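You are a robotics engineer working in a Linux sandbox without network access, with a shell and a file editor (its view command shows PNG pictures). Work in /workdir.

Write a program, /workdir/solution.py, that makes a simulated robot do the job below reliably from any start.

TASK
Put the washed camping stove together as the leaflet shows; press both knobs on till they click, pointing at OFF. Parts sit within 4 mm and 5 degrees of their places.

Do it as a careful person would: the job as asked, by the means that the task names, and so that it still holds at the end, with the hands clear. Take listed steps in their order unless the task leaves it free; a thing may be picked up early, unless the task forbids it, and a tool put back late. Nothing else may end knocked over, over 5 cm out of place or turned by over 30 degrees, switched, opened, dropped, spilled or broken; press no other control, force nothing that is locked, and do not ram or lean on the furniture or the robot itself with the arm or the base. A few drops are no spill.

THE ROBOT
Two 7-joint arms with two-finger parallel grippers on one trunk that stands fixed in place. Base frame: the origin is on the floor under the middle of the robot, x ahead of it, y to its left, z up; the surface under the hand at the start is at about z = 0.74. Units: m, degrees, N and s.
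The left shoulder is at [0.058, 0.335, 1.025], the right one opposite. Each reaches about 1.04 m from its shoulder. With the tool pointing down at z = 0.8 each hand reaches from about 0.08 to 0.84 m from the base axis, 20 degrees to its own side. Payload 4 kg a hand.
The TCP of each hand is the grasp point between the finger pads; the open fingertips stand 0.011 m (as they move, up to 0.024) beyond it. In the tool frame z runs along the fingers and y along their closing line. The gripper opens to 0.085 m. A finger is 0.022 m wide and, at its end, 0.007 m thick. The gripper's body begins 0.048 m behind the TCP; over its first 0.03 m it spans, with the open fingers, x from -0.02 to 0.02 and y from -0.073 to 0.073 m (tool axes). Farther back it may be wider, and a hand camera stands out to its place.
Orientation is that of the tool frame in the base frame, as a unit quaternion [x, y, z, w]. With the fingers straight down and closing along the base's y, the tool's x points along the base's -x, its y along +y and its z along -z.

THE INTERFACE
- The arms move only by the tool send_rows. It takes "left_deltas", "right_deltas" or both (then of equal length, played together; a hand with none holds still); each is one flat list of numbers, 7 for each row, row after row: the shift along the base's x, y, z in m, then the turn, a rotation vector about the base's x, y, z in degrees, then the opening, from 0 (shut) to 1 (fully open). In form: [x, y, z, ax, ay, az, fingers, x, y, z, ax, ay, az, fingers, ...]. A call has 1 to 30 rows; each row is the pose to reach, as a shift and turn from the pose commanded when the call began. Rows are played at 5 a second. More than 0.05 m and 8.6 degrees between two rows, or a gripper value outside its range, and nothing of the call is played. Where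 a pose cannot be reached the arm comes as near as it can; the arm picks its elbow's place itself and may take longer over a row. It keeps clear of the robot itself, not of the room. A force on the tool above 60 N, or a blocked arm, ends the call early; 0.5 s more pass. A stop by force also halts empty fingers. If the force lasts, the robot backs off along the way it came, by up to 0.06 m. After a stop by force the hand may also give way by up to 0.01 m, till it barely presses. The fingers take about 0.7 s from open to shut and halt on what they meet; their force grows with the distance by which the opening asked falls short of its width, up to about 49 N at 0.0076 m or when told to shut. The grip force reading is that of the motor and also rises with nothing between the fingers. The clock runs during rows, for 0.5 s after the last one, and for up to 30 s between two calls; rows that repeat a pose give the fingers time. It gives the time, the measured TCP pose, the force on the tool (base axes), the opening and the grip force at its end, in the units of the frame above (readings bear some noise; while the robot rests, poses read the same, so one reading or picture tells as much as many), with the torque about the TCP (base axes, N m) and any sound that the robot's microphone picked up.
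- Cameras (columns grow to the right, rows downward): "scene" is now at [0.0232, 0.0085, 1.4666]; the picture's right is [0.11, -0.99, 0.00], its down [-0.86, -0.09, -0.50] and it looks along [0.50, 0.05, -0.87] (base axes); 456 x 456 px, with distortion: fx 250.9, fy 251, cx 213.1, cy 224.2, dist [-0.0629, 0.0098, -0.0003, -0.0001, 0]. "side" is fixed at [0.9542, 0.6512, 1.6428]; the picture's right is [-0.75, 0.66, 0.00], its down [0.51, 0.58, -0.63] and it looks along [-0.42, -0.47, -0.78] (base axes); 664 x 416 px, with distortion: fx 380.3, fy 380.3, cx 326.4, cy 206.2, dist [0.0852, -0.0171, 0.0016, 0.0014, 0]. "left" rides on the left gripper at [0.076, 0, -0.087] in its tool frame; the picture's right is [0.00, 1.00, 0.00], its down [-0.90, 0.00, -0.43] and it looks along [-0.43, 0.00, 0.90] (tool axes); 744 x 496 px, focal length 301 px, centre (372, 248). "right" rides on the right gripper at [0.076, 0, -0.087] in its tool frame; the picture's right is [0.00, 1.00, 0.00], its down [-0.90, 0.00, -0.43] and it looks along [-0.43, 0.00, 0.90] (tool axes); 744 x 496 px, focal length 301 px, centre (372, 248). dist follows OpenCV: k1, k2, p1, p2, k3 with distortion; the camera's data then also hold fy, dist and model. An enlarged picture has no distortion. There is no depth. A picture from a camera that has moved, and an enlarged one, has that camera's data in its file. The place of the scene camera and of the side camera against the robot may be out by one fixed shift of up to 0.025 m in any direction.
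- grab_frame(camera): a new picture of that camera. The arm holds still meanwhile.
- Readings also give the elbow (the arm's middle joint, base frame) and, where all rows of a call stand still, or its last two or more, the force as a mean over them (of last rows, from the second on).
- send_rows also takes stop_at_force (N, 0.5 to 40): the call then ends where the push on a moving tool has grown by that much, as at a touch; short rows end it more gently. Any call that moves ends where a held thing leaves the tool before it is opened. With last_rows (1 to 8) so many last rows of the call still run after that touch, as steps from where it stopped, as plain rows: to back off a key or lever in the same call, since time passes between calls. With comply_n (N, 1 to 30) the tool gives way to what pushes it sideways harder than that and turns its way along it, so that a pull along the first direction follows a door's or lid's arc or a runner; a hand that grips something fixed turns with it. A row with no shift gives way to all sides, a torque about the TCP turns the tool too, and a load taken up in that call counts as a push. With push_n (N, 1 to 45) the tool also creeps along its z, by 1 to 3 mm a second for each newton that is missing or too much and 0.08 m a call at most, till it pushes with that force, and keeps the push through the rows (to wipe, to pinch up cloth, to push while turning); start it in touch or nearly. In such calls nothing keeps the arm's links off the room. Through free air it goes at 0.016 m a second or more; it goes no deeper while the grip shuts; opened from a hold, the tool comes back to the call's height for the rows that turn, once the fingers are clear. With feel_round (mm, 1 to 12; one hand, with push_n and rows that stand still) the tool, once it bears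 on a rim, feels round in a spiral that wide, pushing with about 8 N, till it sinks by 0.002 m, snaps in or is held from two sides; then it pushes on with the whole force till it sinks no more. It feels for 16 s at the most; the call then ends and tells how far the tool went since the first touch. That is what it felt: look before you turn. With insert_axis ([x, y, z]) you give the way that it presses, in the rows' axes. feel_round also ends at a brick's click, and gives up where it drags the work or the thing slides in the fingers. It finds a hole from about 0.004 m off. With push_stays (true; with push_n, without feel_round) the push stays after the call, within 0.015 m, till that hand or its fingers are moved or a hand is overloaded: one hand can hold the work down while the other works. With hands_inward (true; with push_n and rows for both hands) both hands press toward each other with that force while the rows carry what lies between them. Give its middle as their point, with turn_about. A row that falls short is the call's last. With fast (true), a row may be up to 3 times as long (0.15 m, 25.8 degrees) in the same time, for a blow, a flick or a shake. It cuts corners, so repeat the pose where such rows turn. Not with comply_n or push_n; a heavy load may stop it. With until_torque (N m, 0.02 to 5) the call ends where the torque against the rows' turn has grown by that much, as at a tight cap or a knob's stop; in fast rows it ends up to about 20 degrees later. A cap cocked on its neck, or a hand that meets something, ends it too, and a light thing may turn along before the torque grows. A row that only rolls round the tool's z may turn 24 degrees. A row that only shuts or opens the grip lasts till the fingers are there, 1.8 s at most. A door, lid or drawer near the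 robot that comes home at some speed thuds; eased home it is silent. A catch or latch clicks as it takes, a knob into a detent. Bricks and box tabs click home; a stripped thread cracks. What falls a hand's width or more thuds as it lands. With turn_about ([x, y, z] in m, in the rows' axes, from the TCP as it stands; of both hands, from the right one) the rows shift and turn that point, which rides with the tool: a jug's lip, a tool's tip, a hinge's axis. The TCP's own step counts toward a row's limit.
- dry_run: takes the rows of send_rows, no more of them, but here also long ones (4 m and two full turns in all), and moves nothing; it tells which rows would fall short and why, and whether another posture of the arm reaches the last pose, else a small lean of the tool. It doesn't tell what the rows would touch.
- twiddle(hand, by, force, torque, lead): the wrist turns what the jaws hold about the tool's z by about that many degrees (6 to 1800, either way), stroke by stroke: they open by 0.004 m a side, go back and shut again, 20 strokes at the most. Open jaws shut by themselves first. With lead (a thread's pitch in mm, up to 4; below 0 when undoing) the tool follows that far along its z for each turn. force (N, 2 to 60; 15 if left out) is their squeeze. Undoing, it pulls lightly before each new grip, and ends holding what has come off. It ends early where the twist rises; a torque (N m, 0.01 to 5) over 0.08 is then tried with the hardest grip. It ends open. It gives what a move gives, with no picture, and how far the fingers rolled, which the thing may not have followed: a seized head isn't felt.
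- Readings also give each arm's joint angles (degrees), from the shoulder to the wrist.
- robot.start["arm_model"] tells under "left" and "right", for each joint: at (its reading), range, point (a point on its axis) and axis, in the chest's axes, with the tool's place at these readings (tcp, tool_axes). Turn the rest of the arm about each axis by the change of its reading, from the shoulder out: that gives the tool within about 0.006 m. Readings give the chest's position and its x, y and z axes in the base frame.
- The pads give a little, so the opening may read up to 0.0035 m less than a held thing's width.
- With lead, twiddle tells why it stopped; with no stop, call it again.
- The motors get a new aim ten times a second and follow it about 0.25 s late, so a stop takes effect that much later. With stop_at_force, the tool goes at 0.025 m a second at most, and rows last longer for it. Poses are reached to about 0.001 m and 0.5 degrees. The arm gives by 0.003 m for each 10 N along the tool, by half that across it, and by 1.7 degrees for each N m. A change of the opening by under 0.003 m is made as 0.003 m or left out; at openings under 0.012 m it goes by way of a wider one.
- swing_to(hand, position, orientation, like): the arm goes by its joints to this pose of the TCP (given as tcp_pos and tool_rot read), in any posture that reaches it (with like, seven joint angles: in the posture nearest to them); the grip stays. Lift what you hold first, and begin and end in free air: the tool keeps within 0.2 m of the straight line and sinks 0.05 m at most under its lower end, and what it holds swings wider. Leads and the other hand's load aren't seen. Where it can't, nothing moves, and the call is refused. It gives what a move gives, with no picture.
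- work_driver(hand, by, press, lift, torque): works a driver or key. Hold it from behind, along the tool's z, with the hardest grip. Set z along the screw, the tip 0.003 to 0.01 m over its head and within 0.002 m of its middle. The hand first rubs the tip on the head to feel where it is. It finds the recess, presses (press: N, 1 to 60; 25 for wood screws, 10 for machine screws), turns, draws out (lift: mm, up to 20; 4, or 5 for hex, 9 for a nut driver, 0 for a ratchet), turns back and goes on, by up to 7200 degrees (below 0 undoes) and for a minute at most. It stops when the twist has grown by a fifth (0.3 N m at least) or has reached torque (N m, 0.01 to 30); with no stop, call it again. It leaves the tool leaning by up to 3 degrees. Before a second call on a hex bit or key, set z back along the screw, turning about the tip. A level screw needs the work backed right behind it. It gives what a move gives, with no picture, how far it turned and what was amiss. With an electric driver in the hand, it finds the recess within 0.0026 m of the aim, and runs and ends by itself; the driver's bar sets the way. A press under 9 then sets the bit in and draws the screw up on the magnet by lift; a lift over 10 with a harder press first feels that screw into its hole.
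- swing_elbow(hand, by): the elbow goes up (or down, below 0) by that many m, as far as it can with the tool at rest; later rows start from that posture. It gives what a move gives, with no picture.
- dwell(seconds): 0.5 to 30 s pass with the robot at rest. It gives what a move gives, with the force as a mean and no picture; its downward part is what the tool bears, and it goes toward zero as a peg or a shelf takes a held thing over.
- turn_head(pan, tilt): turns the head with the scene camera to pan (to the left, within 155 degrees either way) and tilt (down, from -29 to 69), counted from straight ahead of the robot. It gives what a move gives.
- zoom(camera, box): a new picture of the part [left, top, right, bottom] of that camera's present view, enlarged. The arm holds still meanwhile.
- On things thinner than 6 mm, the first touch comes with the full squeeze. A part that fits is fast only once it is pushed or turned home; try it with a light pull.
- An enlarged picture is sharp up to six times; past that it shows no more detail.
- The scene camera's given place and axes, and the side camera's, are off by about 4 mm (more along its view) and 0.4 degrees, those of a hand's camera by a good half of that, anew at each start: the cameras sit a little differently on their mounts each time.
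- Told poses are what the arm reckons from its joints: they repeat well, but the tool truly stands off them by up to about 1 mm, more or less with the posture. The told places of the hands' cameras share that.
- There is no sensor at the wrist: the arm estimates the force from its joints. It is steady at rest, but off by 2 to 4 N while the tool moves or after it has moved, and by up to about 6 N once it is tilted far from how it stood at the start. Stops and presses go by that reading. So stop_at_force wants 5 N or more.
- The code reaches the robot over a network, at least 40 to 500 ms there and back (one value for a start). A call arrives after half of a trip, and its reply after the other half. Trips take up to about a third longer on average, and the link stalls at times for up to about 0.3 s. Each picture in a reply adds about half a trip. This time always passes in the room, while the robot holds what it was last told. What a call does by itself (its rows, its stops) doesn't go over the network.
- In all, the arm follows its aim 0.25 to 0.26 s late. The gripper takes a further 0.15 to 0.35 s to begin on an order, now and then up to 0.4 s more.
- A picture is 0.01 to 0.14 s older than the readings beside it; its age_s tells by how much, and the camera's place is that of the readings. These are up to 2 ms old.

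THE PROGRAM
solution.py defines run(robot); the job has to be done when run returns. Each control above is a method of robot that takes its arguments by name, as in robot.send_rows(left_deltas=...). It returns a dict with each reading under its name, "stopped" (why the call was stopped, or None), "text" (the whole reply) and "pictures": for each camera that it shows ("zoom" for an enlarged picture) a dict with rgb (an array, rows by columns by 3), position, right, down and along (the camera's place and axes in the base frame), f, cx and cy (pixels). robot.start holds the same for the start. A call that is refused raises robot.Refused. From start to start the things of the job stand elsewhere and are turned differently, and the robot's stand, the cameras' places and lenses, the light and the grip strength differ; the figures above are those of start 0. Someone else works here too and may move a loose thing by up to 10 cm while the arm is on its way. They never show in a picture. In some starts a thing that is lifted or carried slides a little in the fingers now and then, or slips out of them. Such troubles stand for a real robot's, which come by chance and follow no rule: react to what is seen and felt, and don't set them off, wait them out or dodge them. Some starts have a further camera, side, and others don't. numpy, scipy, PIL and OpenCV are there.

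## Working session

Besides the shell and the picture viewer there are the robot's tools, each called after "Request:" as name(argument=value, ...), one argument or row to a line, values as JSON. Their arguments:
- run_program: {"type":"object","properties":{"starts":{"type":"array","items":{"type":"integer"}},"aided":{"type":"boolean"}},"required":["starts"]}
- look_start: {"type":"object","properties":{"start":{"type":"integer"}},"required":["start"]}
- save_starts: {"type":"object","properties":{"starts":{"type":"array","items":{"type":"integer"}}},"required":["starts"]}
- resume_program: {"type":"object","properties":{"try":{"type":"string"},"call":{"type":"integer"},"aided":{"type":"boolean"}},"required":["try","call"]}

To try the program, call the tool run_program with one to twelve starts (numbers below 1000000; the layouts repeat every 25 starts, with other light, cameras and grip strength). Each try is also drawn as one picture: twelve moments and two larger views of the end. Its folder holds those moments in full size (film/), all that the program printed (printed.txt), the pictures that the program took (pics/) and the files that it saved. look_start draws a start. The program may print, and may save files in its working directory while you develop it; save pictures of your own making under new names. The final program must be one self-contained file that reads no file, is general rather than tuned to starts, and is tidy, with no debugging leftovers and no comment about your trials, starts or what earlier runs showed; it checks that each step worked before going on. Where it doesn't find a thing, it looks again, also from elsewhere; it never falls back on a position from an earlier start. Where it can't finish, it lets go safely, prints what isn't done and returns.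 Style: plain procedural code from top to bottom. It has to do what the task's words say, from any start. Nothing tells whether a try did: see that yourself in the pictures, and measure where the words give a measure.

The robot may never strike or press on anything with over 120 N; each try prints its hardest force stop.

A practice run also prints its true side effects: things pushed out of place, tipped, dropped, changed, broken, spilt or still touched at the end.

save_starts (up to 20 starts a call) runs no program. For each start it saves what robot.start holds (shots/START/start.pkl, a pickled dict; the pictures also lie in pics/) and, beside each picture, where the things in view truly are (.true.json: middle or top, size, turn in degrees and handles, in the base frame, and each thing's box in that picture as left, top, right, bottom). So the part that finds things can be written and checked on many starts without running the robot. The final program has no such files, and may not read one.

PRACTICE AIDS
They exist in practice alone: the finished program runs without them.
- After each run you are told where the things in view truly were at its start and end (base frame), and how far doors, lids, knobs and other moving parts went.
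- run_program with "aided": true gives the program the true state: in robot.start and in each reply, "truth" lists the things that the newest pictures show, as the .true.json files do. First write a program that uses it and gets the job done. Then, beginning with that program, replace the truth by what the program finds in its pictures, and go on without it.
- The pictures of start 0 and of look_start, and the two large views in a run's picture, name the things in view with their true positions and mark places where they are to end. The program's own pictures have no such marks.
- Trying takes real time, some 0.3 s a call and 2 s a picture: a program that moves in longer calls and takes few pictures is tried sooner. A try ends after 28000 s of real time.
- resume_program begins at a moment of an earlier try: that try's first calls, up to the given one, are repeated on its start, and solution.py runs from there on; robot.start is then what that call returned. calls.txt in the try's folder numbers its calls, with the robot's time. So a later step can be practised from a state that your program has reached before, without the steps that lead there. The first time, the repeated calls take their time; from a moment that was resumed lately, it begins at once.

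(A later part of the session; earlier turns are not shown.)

```bash
cd /workdir && ls && wc -l src/*.py && cat build.sh && cat src/a_head.py src/b_kinds.py
```

```text
__pycache__
ba0.py
build.sh
cache
cal.pkl
ds.py
ev.py
g1.npy
g1.py
g2.py
g3.py
g4.py
g5.py
g6.py
geo.py
lay.py
lib0.py
lib1.py
m.png
m1.png
mech.py
mech0.py
mont.py
o_bodyL.png
o_bodyS.png
o_capL.png
o_capS.png
o_drip.png
o_flameL.png
o_flameS.png
o_knob.png
o_knob2.png
o_pan.png
o_rim.png
o_shield.png
o_slot.png
o_slot2.png
o_spindle.png
pics
plantest.py
q.py
rep.py
runs
shots
solution.py
src
start0
sub.py
t1.py
tilts.py
truthlib.py
tune.py
v1.py
v2.py
v3.py
v4.py
v5.py
v6.py
v7.py
v8.py
vt.py
w1.py
w2.py
w3.py
w4.py
w5.py
  115 src/a_head.py
  160 src/b_kinds.py
  144 src/c_motion.py
  231 src/d_pic.py
  124 src/e_plan.py
  149 src/f_find.py
  253 src/g_job.py
   71 src/z_log.py
 1247 total
#!/bin/sh
cd /workdir/src
if [ "$1" = clean ]; then cat [a-y]_*.py > ../solution.py; else cat [a-z]_*.py > ../solution.py; fi
python3 -m py_compile ../solution.py
"""Put the camping stove together in the leaflet's order.

Lengths are in millimetres and angles in degrees.  Poses are 4 x 4 matrices in the base frame; a part's own frame has
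its origin in the middle of its underside.  The stove's frame lies on the deck, midway between the two jets.
"""
from types import SimpleNamespace as Record

import cv2
import numpy as np
from numpy.linalg import inv, norm
from scipy.spatial.transform import Rotation

HANDS = ("left", "right")
SIDE = {"left": 1, "right": -1}
SHOULDER = {hand: np.array([60.0, 330.0 * SIDE[hand], 1025.0]) for hand in HANDS}
UPPER_ARM, FOREARM, WRIST_TO_TCP = 421.0, 314.0, 309.5
FULL_OPENING = 85.0
CAMERA_PLACE = np.array([76.0, 0.0, -87.0])
TABLE, DECK = 740.0, 798.0
JET_Y, SPINDLE_X, SPINDLE_Y, CHANNEL_X, CHANNEL_Y = 95.0, -104.0, 32.0, -10.0, 186.3

world = Record()


class Trouble(Exception):
    """A step did not work out; the message tells how."""


# ---------------------------------------------------------------- geometry

def sin(angle):
    return np.sin(np.radians(angle))


def cos(angle):
    return np.cos(np.radians(angle))


def wrap(angle, period=360):
    return (angle + period / 2) % period - period / 2


def shift(x=0.0, y=0.0, z=0.0):
    pose = np.eye(4)
    pose[:3, 3] = x, y, z
    return pose


def turn(axis, angle):
    pose = np.eye(4)
    pose[:3, :3] = Rotation.from_euler(axis, angle, degrees=True).as_matrix()
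    return pose


def frame(position, yaw=0.0):
    return shift(*position) @ turn("z", yaw)


def motion(step):
    """The pose made by a shift and a rotation vector; or many of them."""
    pose = np.tile(np.eye(4), (*step.shape[:-1], 1, 1))
    pose[..., :3, 3] = step[..., :3]
    pose[..., :3, :3] = Rotation.from_rotvec(step[..., 3:], degrees=True).as_matrix()
    return pose


def step_of(pose):
    return np.r_[place_of(pose), Rotation.from_matrix(pose[:3, :3]).as_rotvec(degrees=True)]


def unit(vectors):
    return vectors / norm(vectors, axis=-1, keepdims=True)


def apply(pose, points):
    """Points (n x 3) moved by one pose or by each of many."""
    return points @ np.swapaxes(pose[..., :3, :3], -1, -2) + pose[..., None, :3, 3]


def place_of(pose):
    return pose[..., :3, 3]


def yaw_of(pose):
    return np.degrees(np.arctan2(pose[..., 1, 0], pose[..., 0, 0]))


def tilt_of(pose):
    return np.degrees(np.arccos(np.clip(pose[2, 2], -1, 1)))


def gap_between(a, b):
    """Level distance of two poses."""
    return norm(place_of(a)[:2] - place_of(b)[:2])


def stance(lean, roll=0.0):
    """The tool pointing down with its camera ahead, the fingers leaning forward."""
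    return turn("x", roll) @ turn("y", -lean) @ turn("x", 180)


def heading_of(tool):
    return np.degrees(np.arctan2(tool[..., 0, 1], -tool[..., 1, 1]))


def bearing(hand, position):
    offset = position - SHOULDER[hand]
    return np.degrees(np.arctan2(offset[..., 1], offset[..., 0]))


def tip_length(opening):
    """How far the fingertips stand beyond the TCP."""
    return np.sqrt(57.5 ** 2 - (opening / 2 - 5.65) ** 2) - 33.0


# ---------------------------------------------------------------- what the things look like

UP, OUT, IN = (0, 1), (1, 0), (-1, 0)
ANY, DARK, WARM, PALE, STEEL = range(5)


def circle(radius, z, face=UP, count=48):
    """A round edge, seen where the face (outward, upward) is turned to the camera.

    Each row holds a point, the edge's direction there and the face's normal.
    """
    angle = (np.arange(count) + 0.5) * 360 / count
    out, up = np.c_[cos(angle), sin(angle), 0 * angle], np.array([0, 0, 1])
    return np.stack([radius * out + z * up, np.cross(up, out), face[0] * out + face[1] * up], axis=1)


def line(start, end, count, face=(0, 0, 1)):
    start, end = np.array(start, float), np.array(end, float)
    return np.array([[start + (i + 0.5) / count * (end - start), unit(end - start), face] for i in range(count)])


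def drum(radius, bottom, top, count=48):
    """The outline of an upright cylinder."""
    return np.vstack([circle(radius, top, IN, count), circle(radius, bottom, OUT, count)])


def moved(pose, edges):
    edges = edges @ pose[:3, :3].T
    edges[:, 0] += place_of(pose)
    return edges


def make_shape(edges, paint, spots):
    """The edges of a thing, and some spots on it that have the given paint."""
    return Record(edges=np.vstack(edges), paint=paint, spots=np.vstack(spots)[:, 0])


def drip_shape():
    return make_shape([circle(56.7, 14.3, UP, 72), circle(53.55, 13.8, UP, 72), circle(27.9, 1)], STEEL, [circle(36, 2, UP, 12)])


def body_shape(radius):
    return make_shape([circle(radius - 1.05, 20), circle(radius - 0.1, 1, OUT), circle(15.9, 20), circle(10.4, 13.5, UP, 24),
                       circle(10.4, 0, IN, 24)], STEEL, [circle(radius / 2 + 7.5, 20, UP, 12)])


def flame_shape(radius):
    return make_shape([drum(radius - 0.1, 5.6, 16), circle(12.9, 16, UP, 36)], WARM, [circle(radius / 2 + 5, 16, UP, 12)])


def cap_shape(radius):
    return make_shape([circle(radius, 12.1, UP, 64), circle(radius, 5.6, OUT, 64)], DARK, [circle(radius - 5, 12, UP, 9), circle(6, 15, UP, 3)])


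def knob_shape():
    return make_shape([circle(14.05, 21, UP, 24), circle(17.9, -0.3, OUT), circle(15.5, 19.3, IN)], DARK, [circle(10, 21, UP, 12)])


def pointer_shape():
    edges = [line((2, 1.42 * side, 21), (12.5, 1.42 * side, 21), 16) for side in (1, -1)]
    return make_shape(edges + [line((1, -1, 21), (1, 1, 21), 4)], PALE, [line((3, 0, 21), (13, 0, 21), 6)])


def pan_shape():
    return make_shape([drum(68.05, 0, 6.9, 96), circle(61, 6.9, OUT, 96), circle(61, 0, IN, 96)], DARK, [circle(64.5, 3, UP, 24)])


def arms_shape():
    arm = np.vstack([line((27, 2.5 * side, z), (57, 2.5 * side, z), 8, (0, way * side, 0))
                     for side in (1, -1) for z, way in ((54.7, -1), (49, 1))]
                    + [line((24.5, -1.5, z), (24.5, 1.5, z), 3, (way, 0, 0)) for z, way in ((54.7, 1), (49, -1))]
                    + [line((68, -1.2, 49.7), (68, 1.2, 49.7), 5, (-1, 0, 0))])
    spins = [turn("z", angle) for angle in range(0, 360, 90)]
    return make_shape([moved(spin, arm) for spin in spins], DARK, [moved(spin, line((26, 0, 52), (64, 0, 52), 4)) for spin in spins])


def sheet_shape():
    """A wind shield; its ends show only from the side."""
    edges = [line((-54, 1.2 * side, 84.6), (54, 1.2 * side, 84.6), 16, (0, -side, 0.05)) for side in (1, -1)]
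    for end in (1, -1):
        for side in (1, -1):
            edges += [line((75 * end, 0, 30), (75 * end, 0, 64), 6, (0, side, -0.2)),
                      line((59 * end, 0, 83), (73 * end, 0, 69), 5, (0, side, -0.2))]
    return make_shape(edges, ANY, [line((-50, 0, 60), (50, 0, 60), 4)])


def stand_shape():
    """A wind shield in its wooden stand."""
    edges = [sheet_shape().edges]
    for side in (1, -1):
        edges += [line((-84, 18.2 * side, 24.5), (84, 18.2 * side, 24.5), 20, (0, side, 0.3)),
                  line((-84, 18.2 * side, -4), (84, 18.2 * side, -4), 20, (0, side, -0.1)),
                  line((84.2 * side, -18, 24.5), (84.2 * side, 18, 24.5), 12, (-side, 0, 0)),
                  line((84.2 * side, -18, -4), (84.2 * side, 18, -4), 12, (side, 0, 0))]
    return make_shape(edges, WARM, [line((-80, y, 20), (80, y, 20), 6) for y in (-11, 11)])


def jet_shape():
    return make_shape([circle(25.5, 5, UP, 64), circle(8.05, 18.2, UP, 32), circle(9.9, 16.3, IN, 32)], WARM, [circle(17, 5, UP, 12)])


def spindle_shape():
    return make_shape([drum(8.95, 0, 2, 36), circle(2, 14, UP, 16), circle(3, 13, IN, 16)], WARM, [circle(6.5, 2, UP, 8)])


def channel_shape():
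    sides = [line((-76, y * side, z), (76, y * side, z), 24, face) for side in (1, -1)
             for y, z, face in ((5.7, 22.2, (0, -side, 0)), (2.4, 22.2, (0, 0, 1)), (5.7, -0.4, (0, side, 0)))]
    ends = [line((x * side, -y, z), (x * side, y, z), 8, face) for side in (1, -1)
            for x, y, z, face in ((80.3, 5, 22.2, (-side, 0, 0)), (76.4, 1.5, 22.2, (0, 0, 1)), (80.3, 5, -0.4, (side, 0, 0)))]
    spots = [line((-76, 4.6 * side, 22), (76, 4.6 * side, 22), 8) for side in (1, -1)]
    return make_shape(sides + ends, DARK, spots + [line((79 * side, -4, 22), (79 * side, 4, 22), 4) for side in (1, -1)])


def stove_shape():
    burner = np.vstack([drum(26.9, 0.3, 3.6), circle(71.3, 4.6, UP, 64)])
    edges, spots = [], []
    for side in (1, -1):
        channel = shift(CHANNEL_X, CHANNEL_Y * side)
        edges += [moved(shift(0, JET_Y * side), burner), moved(channel, channel_shape().edges[::2]),
                  moved(shift(SPINDLE_X, SPINDLE_Y * side), drum(8.8, -0.5, 1.9, 24))]
        spots.append(moved(channel, line((-76, 0, 15), (76, 0, 15), 12)))
    return make_shape(edges, DARK, spots)


def finger_shape(opening):
    """The two pads as the hand's camera sees them, in the tool frame."""
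    ends = [((-11, 0, -28), (-11, 0, -7)), ((-6, 0, 0), (6, 0, 0)), ((9.56, 1, -1.44), (9.56, 6, -1.44)),
            ((11, 6.5, -34), (11, 6.5, -6)), ((11, 1.43, -34), (11, 1.43, -6)), ((11, 2, -37.5), (11, 6, -37.5)),
            ((0, 0, -25), (0, 0, -4))]
    ends = np.add(ends, (0, opening / 2, tip_length(opening)))
    pads = [[line(*pair * (1, side, 1), 10, (1, 0, 0)) for pair in ends] for side in (1, -1)]
    return make_shape(pads[0][:-1] + pads[1][:-1], DARK, [pad[-1] for pad in pads])


def make_kind(name, count, outline, radius, height, width, holds, seat, entry, marks=None, gap=6, symmetry=10, grip_step=10):
    """A kind of part.

    outline, marks: the shapes that show its place and its turn; width: what the fingers span when they hold it;
    holds: where the fingertips take it (x, y, z, roll); seat: its height above the deck when it is on; entry: how far
    it sinks from first meeting the stove; gap: the room left beside each finger; symmetry, grip_step: the steps in
    which it may be turned on its seat and in the hand.
    """
    kind = Record(**locals())
    kind.shape = Record(**{**vars(outline), "edges": np.vstack([outline.edges, marks.edges])}) if marks else outline
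    return kind


SIZES = (("large", 28), ("small", 20))
DRIP = make_kind("drip ring", 2, drip_shape(), 57, 14, 4, [(0, 52.8, 7, -9), (0, -52.8, 7, 9)], 0, 14, gap=5)
BODIES = [make_kind(size + " burner body", 1, body_shape(r), r, 20, 2 * r, [(0, 0, 6, 0)], 5, 13) for size, r in SIZES]
FLAMES = [make_kind(size + " flame ring", 1, flame_shape(r + 1), r + 1, 16, 2 * r + 2, [(0, 0, 6.5, 0)], 19, 6) for size, r in SIZES]
CAPS = [make_kind(size + " burner cap", 1, cap_shape(r + 2), r + 2, 15, 2 * r + 4, [(0, 0, 6, 0)], 29, 6) for size, r in SIZES]
PAN = make_kind("pan support", 2, pan_shape(), 68.5, 56, 4.5, [(-50, 0, 38, 0)], 0, 15, arms_shape(), 8, 90, 90)
KNOB = make_kind("knob", 2, knob_shape(), 18, 21, 31.5, [(0, 0, 6, 0)], 3, 11, pointer_shape(), symmetry=360)
SHIELD = make_kind("wind shield", 2, stand_shape(), 75, 85, 3, [(0, 0, 63, 0)], 0, 24, None, 8, 180, 180)
KINDS = [DRIP, *BODIES, *FLAMES, *CAPS, PAN, KNOB, SHIELD]
STOVE, JET, SPINDLE, CHANNEL, SHEET = stove_shape(), jet_shape(), spindle_shape(), channel_shape(), sheet_shape()
```

```bash
cd /workdir && cat src/c_motion.py src/d_pic.py
```

```text
# ---------------------------------------------------------------- moving

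def tool_pose(hand):
    pose = shift(*np.multiply(world.reading[hand + "_tcp_pos"], 1000))
    pose[:3, :3] = Rotation.from_quat(world.reading[hand + "_tool_rot"]).as_matrix()
    return pose


def grip_width(hand):
    return world.reading[hand + "_grip_width"] * 1000


def push_on(hand):
    return world.reading[hand + "_force"][2]


def play(paths, **options):
    """Send the rows that lead each hand through its list of poses."""
    for hand, poses in paths.items():
        start, numbers = tool_pose(hand), []
        for pose in poses:
            rotation = Rotation.from_matrix(pose[:3, :3] @ start[:3, :3].T).as_rotvec(degrees=True)
            numbers += [*(place_of(pose) - place_of(start)) / 1000, *rotation, world.opening[hand] / FULL_OPENING]
        options[hand + "_deltas"] = [float(number) for number in numbers]
    try:
        world.reading = world.robot.send_rows(**options)
    except world.robot.Refused as refusal:
        raise Trouble(f"a move was refused: {refusal}") from refusal
    return world.reading["stopped"]


def way_to(hand, goals, pace):
    """Poses from here through the goals, one for each row; the wrist turns the way that its last joint allows."""
    start, poses = tool_pose(hand), []
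    sense = world.wrist_sense[hand]
    likely = bearing(hand, place_of(start)) + sense * world.reading[hand + "_joint angles"][6]
    first = likely + wrap(heading_of(start) - likely)
    for goal in goals:
        ahead = bearing(hand, place_of(goal) - WRIST_TO_TCP * goal[:3, 2])
        last = ahead + wrap(heading_of(goal) - ahead)
        own = (turn("z", -first) @ start)[:3, :3]
        change = Rotation.from_matrix((turn("z", -last) @ goal)[:3, :3] @ own.T).as_rotvec(degrees=True)
        step = place_of(goal) - place_of(start)
        count = max(norm(step) / pace, np.hypot(norm(change), last - first) / 6.5)
        count = int(np.ceil(1.2 * count - 0.2)) if count > 1 else 1
        for t in np.arange(1, count + 1) / count:
            t -= 0.2 * np.sin(2 * np.pi * t) / (2 * np.pi)
            pose = frame(place_of(start) + t * step, first + t * (last - first))
            pose[:3, :3] = pose[:3, :3] @ Rotation.from_rotvec(t * change, degrees=True).as_matrix() @ own
            poses.append(pose)
        start, first = goal, last
    return poses + poses[-1:]


def travel(goals, pace=38.0):
    """Take the hands through their goals in free air."""
    ways = {hand: way_to(hand, goals[hand], pace) for hand in goals}
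    for first in range(0, max(len(way) for way in ways.values()), 24):
        parts = {hand: way[first:first + 24] or way[-1:] for hand, way in ways.items()}
        length = max(len(part) for part in parts.values())
        stopped = play({hand: part + part[-1:] * (length - len(part)) for hand, part in parts.items()})
        if stopped:
            raise Trouble(stopped)
        for hand, part in parts.items():
            if norm(place_of(tool_pose(hand)) - place_of(part[-1])) > 8:
                raise Trouble(f"the {hand} arm fell short of its goal")


def move(hand, *goals, pace=38.0):
    travel({hand: goals}, pace)


def settle(hand, goal, within):
    """Go the last bit to the goal."""
    for _ in range(3):
        if gap_between(tool_pose(hand), goal) < within:
            return
        move(hand, goal)


def feel_down(hand, depth, force, pace=4.0):
    """Sink by so much, or till something is met; tells whether it was."""
    start = tool_pose(hand)
    count = int(np.clip(np.ceil(depth / pace), 1, 30))
    poses = [shift(z=-depth * (row + 1) / count) @ start for row in range(count)]
    return bool(play({hand: poses}, stop_at_force=force))


def set_grip(hand, opening):
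    world.opening[hand] = min(opening, FULL_OPENING)
    play({hand: [tool_pose(hand)] * 3})


def cruising_height():
    """The height at which fingertips and carried parts clear everything, also if a part slides in the fingers."""
    return max([part.pose[2, 3] + part.kind.height for part in world.parts if part.pose is not None] + [TABLE + 89]) + 24


def raised(pose, low_point, height):
    """The pose moved straight up or down till the given height of its lowest point has become the other."""
    return shift(z=height - low_point) @ pose


def rise(hand, below=30.0):
    """Straight up, till what hangs so far below the TCP is at cruising height."""
    pose = tool_pose(hand)
    missing = cruising_height() + below - pose[2, 3]
    if missing < 1:
        return
    # After a push the arm's aim lies lower than the hand, so the first try may end short.
    for _ in range(2):
        goal = raised(pose, 0, missing)
        if goal[2, 3] - tool_pose(hand)[2, 3] > 2:
            stopped = play({hand: way_to(hand, [goal], 25.0)})
            if stopped:
                raise Trouble(stopped)


def cross_to(hand, goal, pace=38.0):
    """Over the table to the goal, passing in front of the leaflet."""
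    start, goals = tool_pose(hand), []
    limit = world.stove[0, 3] + 20
    if abs(start[1, 3] - goal[1, 3]) > 60:
        if start[0, 3] > limit + 30:
            goals.append(shift(x=limit - start[0, 3]) @ start)
        if goal[0, 3] > limit + 30:
            goals.append(shift(x=limit - goal[0, 3]) @ goal)
    move(hand, *goals, goal, pace=pace)


def rest_pose(hand):
    return frame((330, 560 * SIDE[hand], 1050), 35 * SIDE[hand]) @ stance(0)


def park(hand):
    if gap_between(tool_pose(hand), rest_pose(hand)) > 20:
        rise(hand, 60)
        cross_to(hand, rest_pose(hand))


def make_room_for(hand):
    park("left" if hand == "right" else "right")


# ---------------------------------------------------------------- pictures

def take_picture(hand, spot=None, radius=0.0):
    """The hand camera's whole view, or an enlarged one of so much round a spot."""
    tool, camera = tool_pose(hand), world.camera[hand]
    if spot is None:
        shot = world.robot.grab_frame(camera=hand)["pictures"][hand]
    else:
        local = apply(inv(tool @ camera.mount), spot[None])[0]
        half = camera.size / camera.size[1] * np.clip(camera.focus * radius / local[2], 42, camera.size[1] / 2 - 1)
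        middle = np.clip(camera.size / 2 + camera.focus * local[:2] / local[2], half, camera.size - half)
        shot = world.robot.zoom(camera=hand, box=[int(v) for v in (*middle - half, *middle + half)])["pictures"]["zoom"]
    return prepare(shot, hand, tool, grip_width(hand))


def prepare(shot, hand, tool, opening):
    """A picture with its camera's data, and with a map of where the fingers leave it free."""
    colour = cv2.GaussianBlur(shot["rgb"].astype(np.float32), (0, 0), 0.8)
    picture = Record(hand=hand, tool=tool, pose=tool @ world.camera[hand].mount, focus=shot["f"], colour=colour,
                     centre=np.array([shot["cx"], shot["cy"]]), size=np.array(colour.shape[1::-1]), layers={})
    picture.free = np.pad(np.ones(np.subtract(colour.shape[:2], 6), np.float32), 3)
    half, tip = opening / 2, tip_length(opening)
    pieces = ([(11.5, half - 0.5, half + 7.5, tip), (11.5, half - 0.5, half + 7.5, tip - 38)],
              [(8.5, half, half + 11, tip - 7), (8.5, half, half + 16, tip - 14), (13, half, half + 18, tip - 38)],
              [(20, half - 1, half + 14, tip - 44), (15, half, half + 32, tip - 46), (20, 0, 66 + half / 4, -82)])
    for side in (1, -1):
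        for piece in pieces:
            corners = np.array([(x * a, y * side, z) for x, *ys, z in piece for y in ys for a in (1, -1)])
            cv2.fillConvexPoly(picture.free, cv2.convexHull(project(picture, apply(tool, corners)).astype(np.int32)), 0)
    return picture


def project(picture, points):
    return to_pixels(picture, apply(inv(picture.pose), points))


def to_pixels(picture, local):
    return picture.centre - 0.5 + picture.focus * local[..., :2] / np.maximum(local[..., 2:], 10)


def pixel_size(picture, points):
    """How many millimetres a pixel covers at these points."""
    return max(np.median((points - place_of(picture.pose)) @ picture.pose[:3, 2]), 10) / picture.focus


def sample(image, pixels):
    return cv2.remap(image, pixels.astype(np.float32), None, cv2.INTER_LINEAR)


def warmth_of(colour):
    return np.log((colour[..., 0] + 15) / (colour[..., 2] + 15))


def edges_in(colour):
    """For each pixel a complex number: how clear an edge it has, and twice the direction across it."""
    levels = np.log(colour + 15)
    slope = (cv2.Sobel(levels, -1, 1, 0) + 1j * cv2.Sobel(levels, -1, 0, 1)) / 8
    return (slope ** 2).mean(axis=2) / ((np.abs(slope) ** 2).mean(axis=2) + 0.014 ** 2)


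def layers_of(picture, shrink):
    """The picture made smaller, as layers: the share of each paint, then its edges with their directions doubled."""
    if shrink not in picture.layers:
        colour, free = (cv2.resize(image, None, fx=1 / shrink, fy=1 / shrink, interpolation=cv2.INTER_AREA)
                        for image in (picture.colour, picture.free))
        edges = edges_in(cv2.GaussianBlur(colour, (0, 0), 0.8) if shrink > 1 else colour)
        bright = np.log(colour + 15).mean(axis=2)
        bright -= np.percentile(bright[free >= np.median(free)], 70)
        warm = np.clip((warmth_of(colour) - world.camera[picture.hand].tint - 0.1) / 0.1, 0, 1)
        dark = np.clip((-0.3 - bright) / 0.25, 0, 1) * (1 - warm)
        layers = np.dstack([np.ones_like(free), dark, warm, 1 - dark - warm, 1 - warm, edges.real, edges.imag])
        picture.layers[shrink] = np.pad(layers * (free > 0.99)[..., None], ((1, 1), (1, 1), (0, 0))).astype(np.float32)
    return picture.layers[shrink]


# ---------------------------------------------------------------- matching shapes to pictures

def agreement(shape, picture, poses, grain, stride=1):
    """For each pose, how well the shape's edges and paint show in the picture: about 1 at best, about 0 by chance."""
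    points, ways, faces = np.moveaxis(shape.edges[::stride].astype(np.float32), 1, 0)
    views = (inv(picture.pose) @ poses).astype(np.float32)
    shrink = int(np.clip(round(0.6 * grain / pixel_size(picture, place_of(poses))), 1, 12))
    layers = layers_of(picture, shrink)

    def read(pixels):
        cells = np.clip((pixels + 0.5) / shrink + 1, 0, np.subtract(layers.shape[1::-1], 1)).astype(int)
        return layers[cells[..., 1], cells[..., 0]]

    eyes = -np.einsum("kij,ki->kj", views[:, :3, :3], place_of(views))
    facing = eyes @ faces.T > (points * faces).sum(axis=1)
    pixels = to_pixels(picture, apply(views, points))
    way = (to_pixels(picture, apply(views, points + ways)) - pixels) @ (1, 1j) + 1e-9
    way = (way / np.abs(way)) ** 2
    found, spots = read(pixels) * facing[..., None], read(to_pixels(picture, apply(views, shape.spots)))
    edges = -(found[..., -2] * way.real + found[..., -1] * way.imag).sum(axis=1)
    edges /= np.maximum(found[..., ANY].sum(axis=1), 0.6 * facing.sum(axis=1) + 1)
    paint = (spots[..., shape.paint].sum(axis=1) + 0.25) / (spots[..., ANY].sum(axis=1) + 0.5)
    return edges * (0.25 + 0.75 * paint)


def edge_offsets(picture, edges, reach):
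    """The visible edge points, the ways across them, how far along these the picture has its edge, and how clearly."""
    eye = place_of(picture.pose)
    points, ways, faces = np.moveaxis(edges, 1, 0)
    across = unit(np.cross(ways, points - eye))
    size = pixel_size(picture, points)
    reach = max(reach, 1.5 * size)
    count = int(np.ceil(reach / size)) + 2
    offsets = size * np.arange(-count, count + 1)
    pixels = project(picture, points[:, None] + offsets[:, None] * across[:, None])
    along = (project(picture, points + size * ways) - project(picture, points))[:, None]
    profile = sum(sample(picture.colour, pixels + step * along) for step in (-1.5, 0, 1.5)) / 3
    slope = np.sqrt(((profile[:, 2:] - profile[:, :-2]) ** 2).mean(axis=2)) / 2
    before, middle, after = slope[:, :-2], slope[:, 1:-1], slope[:, 2:]
    contrast = middle / (profile[:, 2:-2].mean(axis=2) + 15) * ((middle >= before) & (middle > after))
    best = np.arange(len(points)), (np.sqrt(contrast) * np.exp(-(offsets[2:-2] / reach) ** 2)).argmax(axis=1)
    before, middle, after = before[best], middle[best], after[best]
    offset = offsets[2:-2][best[1]] + size * np.clip((before - after) / np.minimum(before - 2 * middle + after, -1e-6), -1, 1) / 2
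    seen = sample(picture.free, pixels[:, [count - 3, count + 3]]).min(axis=1) > 0.99
    seen &= ((eye - points) * faces).sum(axis=1) > 0
    return points[seen], across[seen], offset[seen], np.clip(contrast[best] / 0.02 - 0.3, 0, 1)[seen], size


def refine(shape, picture, pose, spread, reach, prior):
    """The pose at which the shape's edges lie best on those of the picture, and the share of them that do.

    The spread tells how far it may differ from the prior pose, along and about its own axes.
    """
    spread = np.array(spread, float)
    for narrowing in (1, 1, 0.7, 0.5, 0.4, 0.3, 0.25, 0.2):
        points, across, offset, trust, size = edge_offsets(picture, moved(pose, shape.edges), reach * narrowing)
        levers = np.radians(np.cross(points - place_of(pose), across))
        rows = spread * np.c_[across @ pose[:3, :3], levers @ pose[:3, :3]]
        weight = trust / (1 + (offset / max(reach * narrowing / 2, 0.7 * size)) ** 2) ** 2 / (0.3 ** 2 + size ** 2)
        drift = step_of(inv(prior) @ pose) / np.maximum(spread, 1e-3) * (spread > 0)
        step = np.linalg.solve(np.eye(6) + rows.T @ (weight[:, None] * rows), rows.T @ (weight * offset) - drift)
        pose = pose @ motion(spread * step)
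    hits = (trust > 0.3) & (np.abs(offset) < 0.35 + size)
    return pose, hits.sum() / max(len(hits), 0.25 * len(shape.edges))


def poses_round(middle, reach, step, turns=(0,)):
    """A level grid of poses round the given one, each with these turns."""
    xs, ys = (step * np.arange(-(extent // step), extent // step + 1) for extent in np.broadcast_to(reach, 2))
    poses = np.tile(np.array([middle @ turn("z", angle) for angle in turns]), (len(xs), len(ys), 1, 1, 1))
    poses[..., 0, 3] += xs[:, None, None]
    poses[..., 1, 3] += ys[:, None]
    return poses.reshape(-1, 4, 4)


def scatter(pose, spread, count):
    """Poses strewn round the given one, some close by and some as far as the spread suggests."""
    steps = np.random.default_rng(0).normal(size=(count, 6)) * np.linspace(0, 1.3, count)[:, None] ** 0.5
    return pose @ motion(steps * spread)


def best_poses(shape, picture, poses, grain, count, apart):
    """So many of the poses that agree best with the picture and are not close to each other, with their scores."""
    if len(poses) > 3000:
        stride = max(len(shape.edges) // 30, 1)
        rough = np.concatenate([agreement(shape, picture, poses[first:first + 10000], grain, stride)
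                                for first in range(0, len(poses), 10000)])
        poses = poses[np.argsort(-rough)[:1200]]
    scores, chosen = agreement(shape, picture, poses, grain), []
    while len(chosen) < count and scores.max() > -1:
        chosen.append(Record(pose=poses[scores.argmax()], score=scores.max(), picture=picture))
        scores[norm(place_of(poses) - place_of(chosen[-1].pose), axis=1) < apart] = -1
    return chosen


def sweep(shape, picture, level, grain, turns=(0,)):
    """The poses on a level plane, all over the picture, at which the shape's main rim shows best."""
    rims = shape.edges[np.abs(shape.edges[:, 1, 2]) < 0.1]
    heights = rims[:, 0, 2]
    alike = np.abs(heights[:, None] - heights) < 2.6
    points, ways, _ = np.moveaxis(rims[alike[np.argmax(alike.sum(axis=1) + heights / 100)]], 1, 0)
    xs, ys = (grain * np.arange(-(reach // grain), reach // grain + 1) for reach in (260, 320))
    ray = picture.pose[:3, :3] @ (0, -0.3, 1)
    middle = place_of(picture.pose) + ray * (level - picture.pose[2, 3]) / ray[2]
    places = middle + np.dstack([*np.meshgrid(xs, ys), np.zeros((len(ys), len(xs)))])
    pixels = project(picture, places + (0, 0, points[:, 2].mean()))
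    colour = cv2.GaussianBlur(picture.colour, (0, 0), grain / 4)
    field = edges_in(sample(colour, pixels)) * cv2.erode(sample(picture.free, pixels), None)
    half, peaks = int(norm(points[:, :2], axis=1).max() / grain) + 2, []
    for angle in turns:
        spin = np.exp(1j * np.radians(angle))
        cells, pattern = points[:, :2] @ (1, 1j) * spin / grain + half * (1 + 1j), np.zeros((2 * half + 1,) * 2, complex)
        np.add.at(pattern, (np.rint(cells.imag).astype(int), np.rint(cells.real).astype(int)), (ways[:, :2] @ (1, 1j) * spin) ** 2)
        score = -sum(cv2.filter2D(part(field).astype(np.float32), -1, part(pattern), borderType=cv2.BORDER_CONSTANT)
                     for part in (np.real, np.imag)) / len(points)
        top = (score == cv2.dilate(score, np.ones((5, 5)))) & (score > 0.1)
        peaks += [(value, place, angle) for value, place in zip(score[top], places[top])]
    peaks.sort(key=lambda peak: -peak[0])
    return np.array([frame(place, angle) for _, place, angle in peaks[:60]] + [shift(*middle)])


def locate(shape, picture, poses, grain, spread, prior=None):
    """The best fit that starts from one of the poses.  Its quality is near 1 when the thing is plainly there."""
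    fits = best_poses(shape, picture, poses, grain, 4, 1.6 * grain)
    for fit in fits:
        fit.pose, share = refine(shape, picture, fit.pose, spread, 1.4 * grain, fit.pose if prior is None else prior)
        fit.quality = (share + agreement(shape, picture, fit.pose[None], grain)[0]) / 2
        fit.drift = 0 if prior is None else norm(step_of(inv(prior) @ fit.pose) / np.where(spread, spread, np.inf))
    return max(fits, key=lambda fit: fit.quality - 0.01 * fit.drift ** 2)


def add_turn(kind, fit, grain, spread):
    """The fit of a round outline, with the turn that the marks on the part show."""
    if kind.marks is None:
        return fit
    turns = wrap(np.arange(72) * kind.symmetry / 72, kind.symmetry)
    turned = best_poses(kind.marks, fit.picture, poses_round(fit.pose, 0, 1, turns), grain, 1, 1)[0]
    return locate(kind.shape, fit.picture, turned.pose[None], grain, (*spread[:5], 10))


def pin_down(kind, picture, pose, reach, grain):
    """The fit of a part that stands level within this reach of the pose."""
    turns = np.arange(-6, 6.1, 1.5) if kind is SHIELD else (0,)
    spread = (reach, reach, 0.4, 0, 0, 10 if kind is SHIELD else 0)
    return add_turn(kind, locate(kind.outline, picture, poses_round(pose, reach, grain, turns), grain, spread), grain, spread)


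def pin_loosely(kind, picture, pose, spread, in_hand=False):
    """The fit of a part that may also lie higher, lower or tilted."""
    # A shield may be out of its stand, and a pan support's ring runs together with the stove's rim.
    plain = SHEET if kind is SHIELD else PAN.marks if kind is PAN and not in_hand else None
    spread = (*spread, 2 if plain else 0)
    fit = locate(plain or kind.outline, picture, scatter(pose, spread, 3000), 1.2, spread, pose)
    return fit if plain else add_turn(kind, fit, 1.2, spread)
```

```bash
cd /workdir && cat src/e_plan.py src/f_find.py
```

```text
# ---------------------------------------------------------------- choosing a grasp

def seat_of(part):
    x, y = (SPINDLE_X, SPINDLE_Y) if part.kind is KNOB else (CHANNEL_X, CHANNEL_Y) if part.kind is SHIELD else (0, JET_Y)
    return world.stove @ frame((x, y * part.side, part.kind.seat), 45 if part.kind is PAN else 0)


def on_stove(poses, margin=0.0):
    x, y, _ = np.moveaxis(place_of(inv(world.stove) @ poses), -1, 0)
    return (np.abs(x + 23) < 106 + margin) & (np.abs(y) < 195 + margin)


def gripper_points(opening):
    """Points on the outside of the hand, in the tool frame."""
    half, tip = opening / 2, tip_length(opening)
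    layers = [(tip, 11, half + 7.5), (tip - 7, 11, half + 10), (tip - 12, 11, half + 14), (tip - 24, 11, half + 14),
              (tip - 36, 15, half + 18), (tip - 46, 19, half + 36), (-45, 20, max(half + 36, 55)),
              (-70, 20, 66 + half / 4), (-97, 20, 66 + half / 4), (-125, 39, 39), (-190, 46, 46), (-260, 46, 46)]
    points = [(x * a, y * side, z) for z, x, y in layers for a in (-1, 0, 1) for side in (-1, 1)]
    points += [(x, half * side, tip) for x in (-11, 11) for side in (-1, 1)]
    points += [(x, y, z) for x, z in ((66, -95), (103, -100), (103, -128), (-57, -96), (-57, -136)) for y in (-19, 19)]
    points += [(90, y, z) for z in (-150, -195) for y in (-46, 0, 46)]
    return np.array(points, float)


def obstacles(handled, spot):
    """Upright boxes with round corners, as (pose, half length, half width, corner radius, top).

    The handled part is left out, and so is all that it is meant to sit on at the given spot.
    """
    boxes = []
    for side in (1, -1):
        boxes += [(world.stove @ shift(CHANNEL_X, CHANNEL_Y * side), 82, 7, 0, DECK + 24),
                  (world.stove @ shift(0, JET_Y * side), 0, 0, 10, DECK + 18),
                  (world.stove @ shift(SPINDLE_X, SPINDLE_Y * side), 0, 0, 3, DECK + 14)]
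    for part in world.parts:
        if part is not handled and part.pose is not None:
            size = (75, 5, 0) if part.kind is SHIELD else (0, 0, part.kind.radius)
            boxes.append((part.pose, *size, part.pose[2, 3] + part.kind.height))
    boxes = [box for box in boxes if gap_between(box[0], spot) > 6]
    boxes += [(part.stand, 84, 18, 0, TABLE + 30) for part in world.parts if part.stand is not None]
    return boxes + [(world.stove @ shift(-23), 106, 195, 0, DECK)]


def leaflet_zone():
    """Boxes that fill the room behind the stove where the leaflet leans; it does not reach where a part has stood."""
    edges = world.leaflet_edges
    for part in world.parts:
        if part.pose is not None:
            x, y, _ = place_of(inv(world.stove) @ part.pose)
            if x + part.kind.radius > 190:
                side = 1 if y > 0 else -1
                edges[side] = min(edges[side], abs(y) - part.kind.radius - 15)
    middle, width = (edges[1] - edges[-1]) / 2, (edges[1] + edges[-1]) / 2
    return [(world.stove @ shift(250 + 17 * step, middle), 100, width, 0, TABLE + 35 * (step + 1)) for step in range(8)]


def room_to(box, points):
    """For each set of points, the least distance to the box; below zero inside it."""
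    pose, length, width, radius, top = box
    flat = np.abs((points[..., :2] - pose[:2, 3]) @ turn("z", yaw_of(pose))[:2, :2]) - (length, width)
    beside = norm(np.maximum(flat, 0), axis=-1) + np.minimum(flat.max(axis=-1), 0) - radius
    return np.maximum(beside, 2.5 * (points[..., 2] - top)).min(axis=-1)


def crowding(tools, opening, boxes):
    """A cost for each tool pose that grows as the hand comes close to anything."""
    points = apply(tools, gripper_points(opening))
    rooms = np.array([room_to(box, points) for box in boxes] + [10 * (points[..., 2].min(axis=-1) - TABLE)])
    cost = np.where(rooms < 1, np.inf, (np.maximum(10 - rooms, 0) / 3) ** 2).sum(axis=0)
    return cost + (np.maximum(10 - np.min([room_to(box, points) for box in leaflet_zone()], axis=0), 0) / 5) ** 2


def strain(hand, tools):
    """A cost for each tool pose that grows toward the limits of the arm."""
    wrist = place_of(tools) - WRIST_TO_TCP * tools[:, :3, 2]
    offset = wrist - SHOULDER[hand]
    span = norm(offset, axis=1)
    ahead = bearing(hand, wrist)
    twist = np.abs(wrap(heading_of(tools) - ahead))
    knee = np.arccos(np.clip((FOREARM ** 2 + span ** 2 - UPPER_ARM ** 2) / (2 * FOREARM * span), -1, 1))
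    slope = np.arcsin(offset[:, 2] / span) - knee
    forearm = np.c_[np.cos(slope) * cos(ahead), np.cos(slope) * sin(ahead), np.sin(slope)]
    bend = np.degrees(np.arccos(np.clip(np.sum(forearm * tools[:, :3, 2], axis=1), -1, 1)))
    across = np.maximum(-SIDE[hand] * ahead - 30, 0)
    cost = (twist / 80) ** 2 + (np.maximum(span - 670, 0) / 25) ** 2 + (across / 20) ** 2
    return np.where((span < 718) & (span > 310) & (twist < 140) & (bend < 105), cost, np.inf)


def grasp_of(kind, hold, lean):
    """The tool's pose in the frame of the part that it holds."""
    x, y, z, roll = hold
    return shift(x, y, z) @ stance(lean, roll) @ shift(8 * sin(lean), 0, -tip_length(kind.width))


def plan(part, goal):
    """The cheapest way to take the part and put it down at the goal, or None.

    It names the hand, the tool's pose in the part's frame, and the turn that the part gets against the goal.
    """
    kind, best = part.kind, None
    angles = np.arange(0, 360, 10)
    spins = np.array([turn("z", angle) for angle in angles])
    fitting = ((angles[:, None] - angles) % kind.symmetry == 0) & (angles[:, None] % kind.grip_step == 0)
    ends = (part.pose, goal)
    nearby = [obstacles(part, end) for end in ends]
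    for hold in kind.holds:
        for lean in range(0, 46, 5):
            if best and lean / 8 > best.cost:
                break
            grasps = spins @ grasp_of(kind, hold, lean)
            tools = [end @ grasps for end in ends]
            tight = [crowding(tools[i], kind.width + 2 * gap, nearby[i]) for i, gap in enumerate((kind.gap, 4))]
            for hand in HANDS:
                costs = [tight[i] + np.maximum(strain(hand, tools[i]), strain(hand, raised(
                    tools[i], ends[i][2, 3], cruising_height()))) for i in (0, 1)]
                total = np.where(fitting, costs[0][:, None] + costs[1], np.inf) + lean / 8 + (lean / 25) ** 4
                take, put = np.unravel_index(np.argmin(total), total.shape)
                if total[take, put] < (best.cost if best else np.inf):
                    best = Record(cost=total[take, put], hand=hand, hold=hold, lean=lean, grasp=grasps[take],
                                  spin=turn("z", angles[put] - angles[take]))
    return best


# ---------------------------------------------------------------- finding things

def set_up(robot):
    world.robot, world.reading = robot, robot.start
    world.opening = {hand: FULL_OPENING for hand in HANDS}
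    world.wrist_sense, world.camera, world.stove, world.carried = {}, {}, None, None
    world.leaflet_edges = {1: 320.0, -1: 320.0}
    for hand in HANDS:
        model, shot = robot.start["arm_model"][hand], robot.start["pictures"][hand]
        world.wrist_sense[hand] = -np.sign(np.dot(model["axis"][6], model["tool_axes"][2]))
        told = shift(*np.multiply(shot["position"], 1000))
        told[:3, :3] = Rotation.from_matrix(np.c_[shot["right"], shot["down"], shot["along"]]).as_matrix()
        world.camera[hand] = Record(mount=inv(tool_pose(hand)) @ told, focus=shot["f"], calibrated=False,
                                    size=np.array(shot["rgb"].shape[1::-1]), tint=np.median(warmth_of(shot["rgb"] * 1.0)))
    pairs = ([DRIP] * 2, BODIES, FLAMES, CAPS, [PAN] * 2, [KNOB] * 2, [SHIELD] * 2)
    world.parts = [Record(kind=kind, side=side, pose=None, home=None, stand=None, done=False, tries=0)
                   for pair in pairs for kind, side in zip(pair, (1, -1))]


def calibrate(hand):
    """Find from the open finger pads how the camera truly sits on the hand."""
    camera, shape = world.camera[hand], finger_shape(grip_width(hand))
    picture = take_picture(hand, place_of(tool_pose(hand) @ shift(z=-5)), 45)
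    picture.free[3:-3, 3:-3] = 1
    steps = np.mgrid[-6:6.1:0.75, -7.5:7.6:0.75, -14:14.1:2].reshape(3, -1).T @ camera.mount[:3, :3].T
    fit = locate(shape, picture, picture.tool @ motion(np.c_[steps, 0 * steps]), 0.75, (5, 5, 5, 0.2, 0.2, 0.2))
    if fit.quality > 0.6:
        camera.mount, camera.calibrated = inv(fit.pose) @ picture.pose, True


def overview(offset=0):
    """Pictures of the whole table from both hands."""
    pictures = []
    for hand in HANDS:
        rise(hand, 60)
        world.opening[hand] = FULL_OPENING
    rows = ((500, 12), (620, 18), (740, 28))
    for y, (x, lean) in [(450, row) for row in rows] + [(160, row) for row in rows[::-1]]:
        travel({hand: [frame((x + offset, (y + offset) * SIDE[hand], TABLE + 420)) @ stance(lean) @ shift(*-CAMERA_PLACE)]
                for hand in HANDS})
        for hand in HANDS:
            if not world.camera[hand].calibrated:
                calibrate(hand)
            pictures.append(take_picture(hand))
    for hand in HANDS:
        world.camera[hand].tint = np.percentile(np.concatenate(
            [warmth_of(picture.colour)[picture.free > 0] for picture in pictures if picture.hand == hand]), 75)
    return pictures


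def find_stove(pictures):
    fits = []
    for picture in pictures:
        if abs(picture.pose[1, 3]) < 300:
            rough = best_poses(STOVE, picture, sweep(STOVE, picture, DECK, 3, range(-12, 13, 3)), 4, 1, 1)[0]
            fits.append(locate(STOVE, picture, poses_round(rough.pose, 4.5, 1.5, (-1, 0, 1)), 1.5, (5, 5, 3, 0, 0, 3)))
    fits = [fit for fit in fits if fit.quality > 0.55]
    if not fits:
        return False
    best = max(fits, key=lambda fit: fit.quality)
    steps = [step_of(inv(best.pose) @ fit.pose) for fit in fits if gap_between(fit.pose, best.pose) < 6]
    pose = best.pose @ motion(np.median(steps, axis=0))
    stove = frame((*place_of(pose)[:2], DECK), yaw_of(pose))
    if world.stove is None or gap_between(stove, world.stove) > 3:
        for part in world.parts:
            if part.done:
                part.pose = stove @ inv(world.stove) @ part.pose
        world.stove = stove
    return True


def candidates(kind, pictures, count):
    """The best fits of such a part standing on the table."""
    level, grain, turns = (TABLE + 4, 4, range(0, 180, 5)) if kind is SHIELD else (TABLE, 2, (0,))
    rough = []
    for picture in pictures:
        poses = sweep(kind.outline, picture, level, grain, turns)
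        rough += best_poses(kind.outline, picture, poses, 1.5 * grain, count, kind.radius)
    rough = [fit for fit in rough if not on_stove(fit.pose, 10)]
    chosen = []
    for fit in sorted(rough, key=lambda fit: -fit.score):
        if len(chosen) < 2 * count and sum(gap_between(fit.pose, other.pose) < kind.radius for other in chosen) < 2:
            chosen.append(fit)
    return [pin_down(kind, fit.picture, fit.pose, 5, 1.5) for fit in chosen]


def spacing(kind):
    """The room that such a part takes for itself round its middle."""
    return 18 if kind is SHIELD else 0.75 * kind.radius


def find_parts(pictures):
    """Give each missing part the best fit that no other part has."""
    missing = [part for part in world.parts if part.pose is None]
    fits = [(kind, fit) for kind in KINDS if any(part.kind is kind for part in missing)
            for fit in candidates(kind, pictures, kind.count + 2)]
    for kind, fit in sorted(fits, key=lambda pair: -pair[1].quality):
        waiting = [part for part in missing if part.kind is kind and part.pose is None]
        taken = any(gap_between(part.pose, fit.pose) < spacing(kind) + spacing(part.kind)
                    for part in world.parts if part.pose is not None)
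        if waiting and not taken and fit.quality > 0.62:
            part = max(waiting, key=lambda part: part.side * (fit.pose[1, 3] - world.stove[1, 3]))
            part.pose = fit.pose
            part.stand = fit.pose if kind is SHIELD else None
    for kind in KINDS:
        pair = [part for part in missing if part.kind is kind and part.pose is not None]
        if len(pair) == 2 and pair[0].pose[1, 3] < pair[1].pose[1, 3]:
            pair[0].pose, pair[0].stand, pair[1].pose, pair[1].stand = pair[1].pose, pair[1].stand, pair[0].pose, pair[0].stand


def survey():
    """Find the stove and all parts whose place is not known, from other viewpoints too if need be."""
    for offset in (0, 50, -30):
        pictures = overview(offset)
        if find_stove(pictures) or world.stove is not None:
            find_parts(pictures)
            if all(part.pose is not None for part in world.parts):
                return
    if world.stove is None:
        raise Trouble("the stove was not found")


def look_down_on(spot, height, turned=0):
    """A picture from above, taken by the hand that gets there best."""
    views = []
    for hand in HANDS:
        leans = np.arange(5, 46, 5)
        tools = np.array([frame(spot, bearing(hand, spot) + turned) @ shift(-height * np.tan(np.radians(lean - 11)), 0, height)
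                          @ stance(lean) @ shift(*-CAMERA_PLACE) for lean in leans])
        costs = strain(hand, tools) + crowding(tools, FULL_OPENING, obstacles(None, shift())) + np.abs(leans - 12) / 8
        views.append((costs.min() + abs(spot[1] - SHOULDER[hand][1]) / 500, hand, tools[costs.argmin()]))
    _, hand, tool = min(views, key=lambda view: view[0])
    make_room_for(hand)
    rise(hand)
    world.opening[hand] = FULL_OPENING
    move(hand, tool)
    return take_picture(hand)


def search(part, last_seen):
    """Find a part again that is not where it was."""
    part.pose = None
    for turned in (0, 40):
        find_parts([look_down_on(np.r_[place_of(last_seen)[:2], TABLE], 330, turned)])
        if part.pose is not None:
            return
    survey()
```

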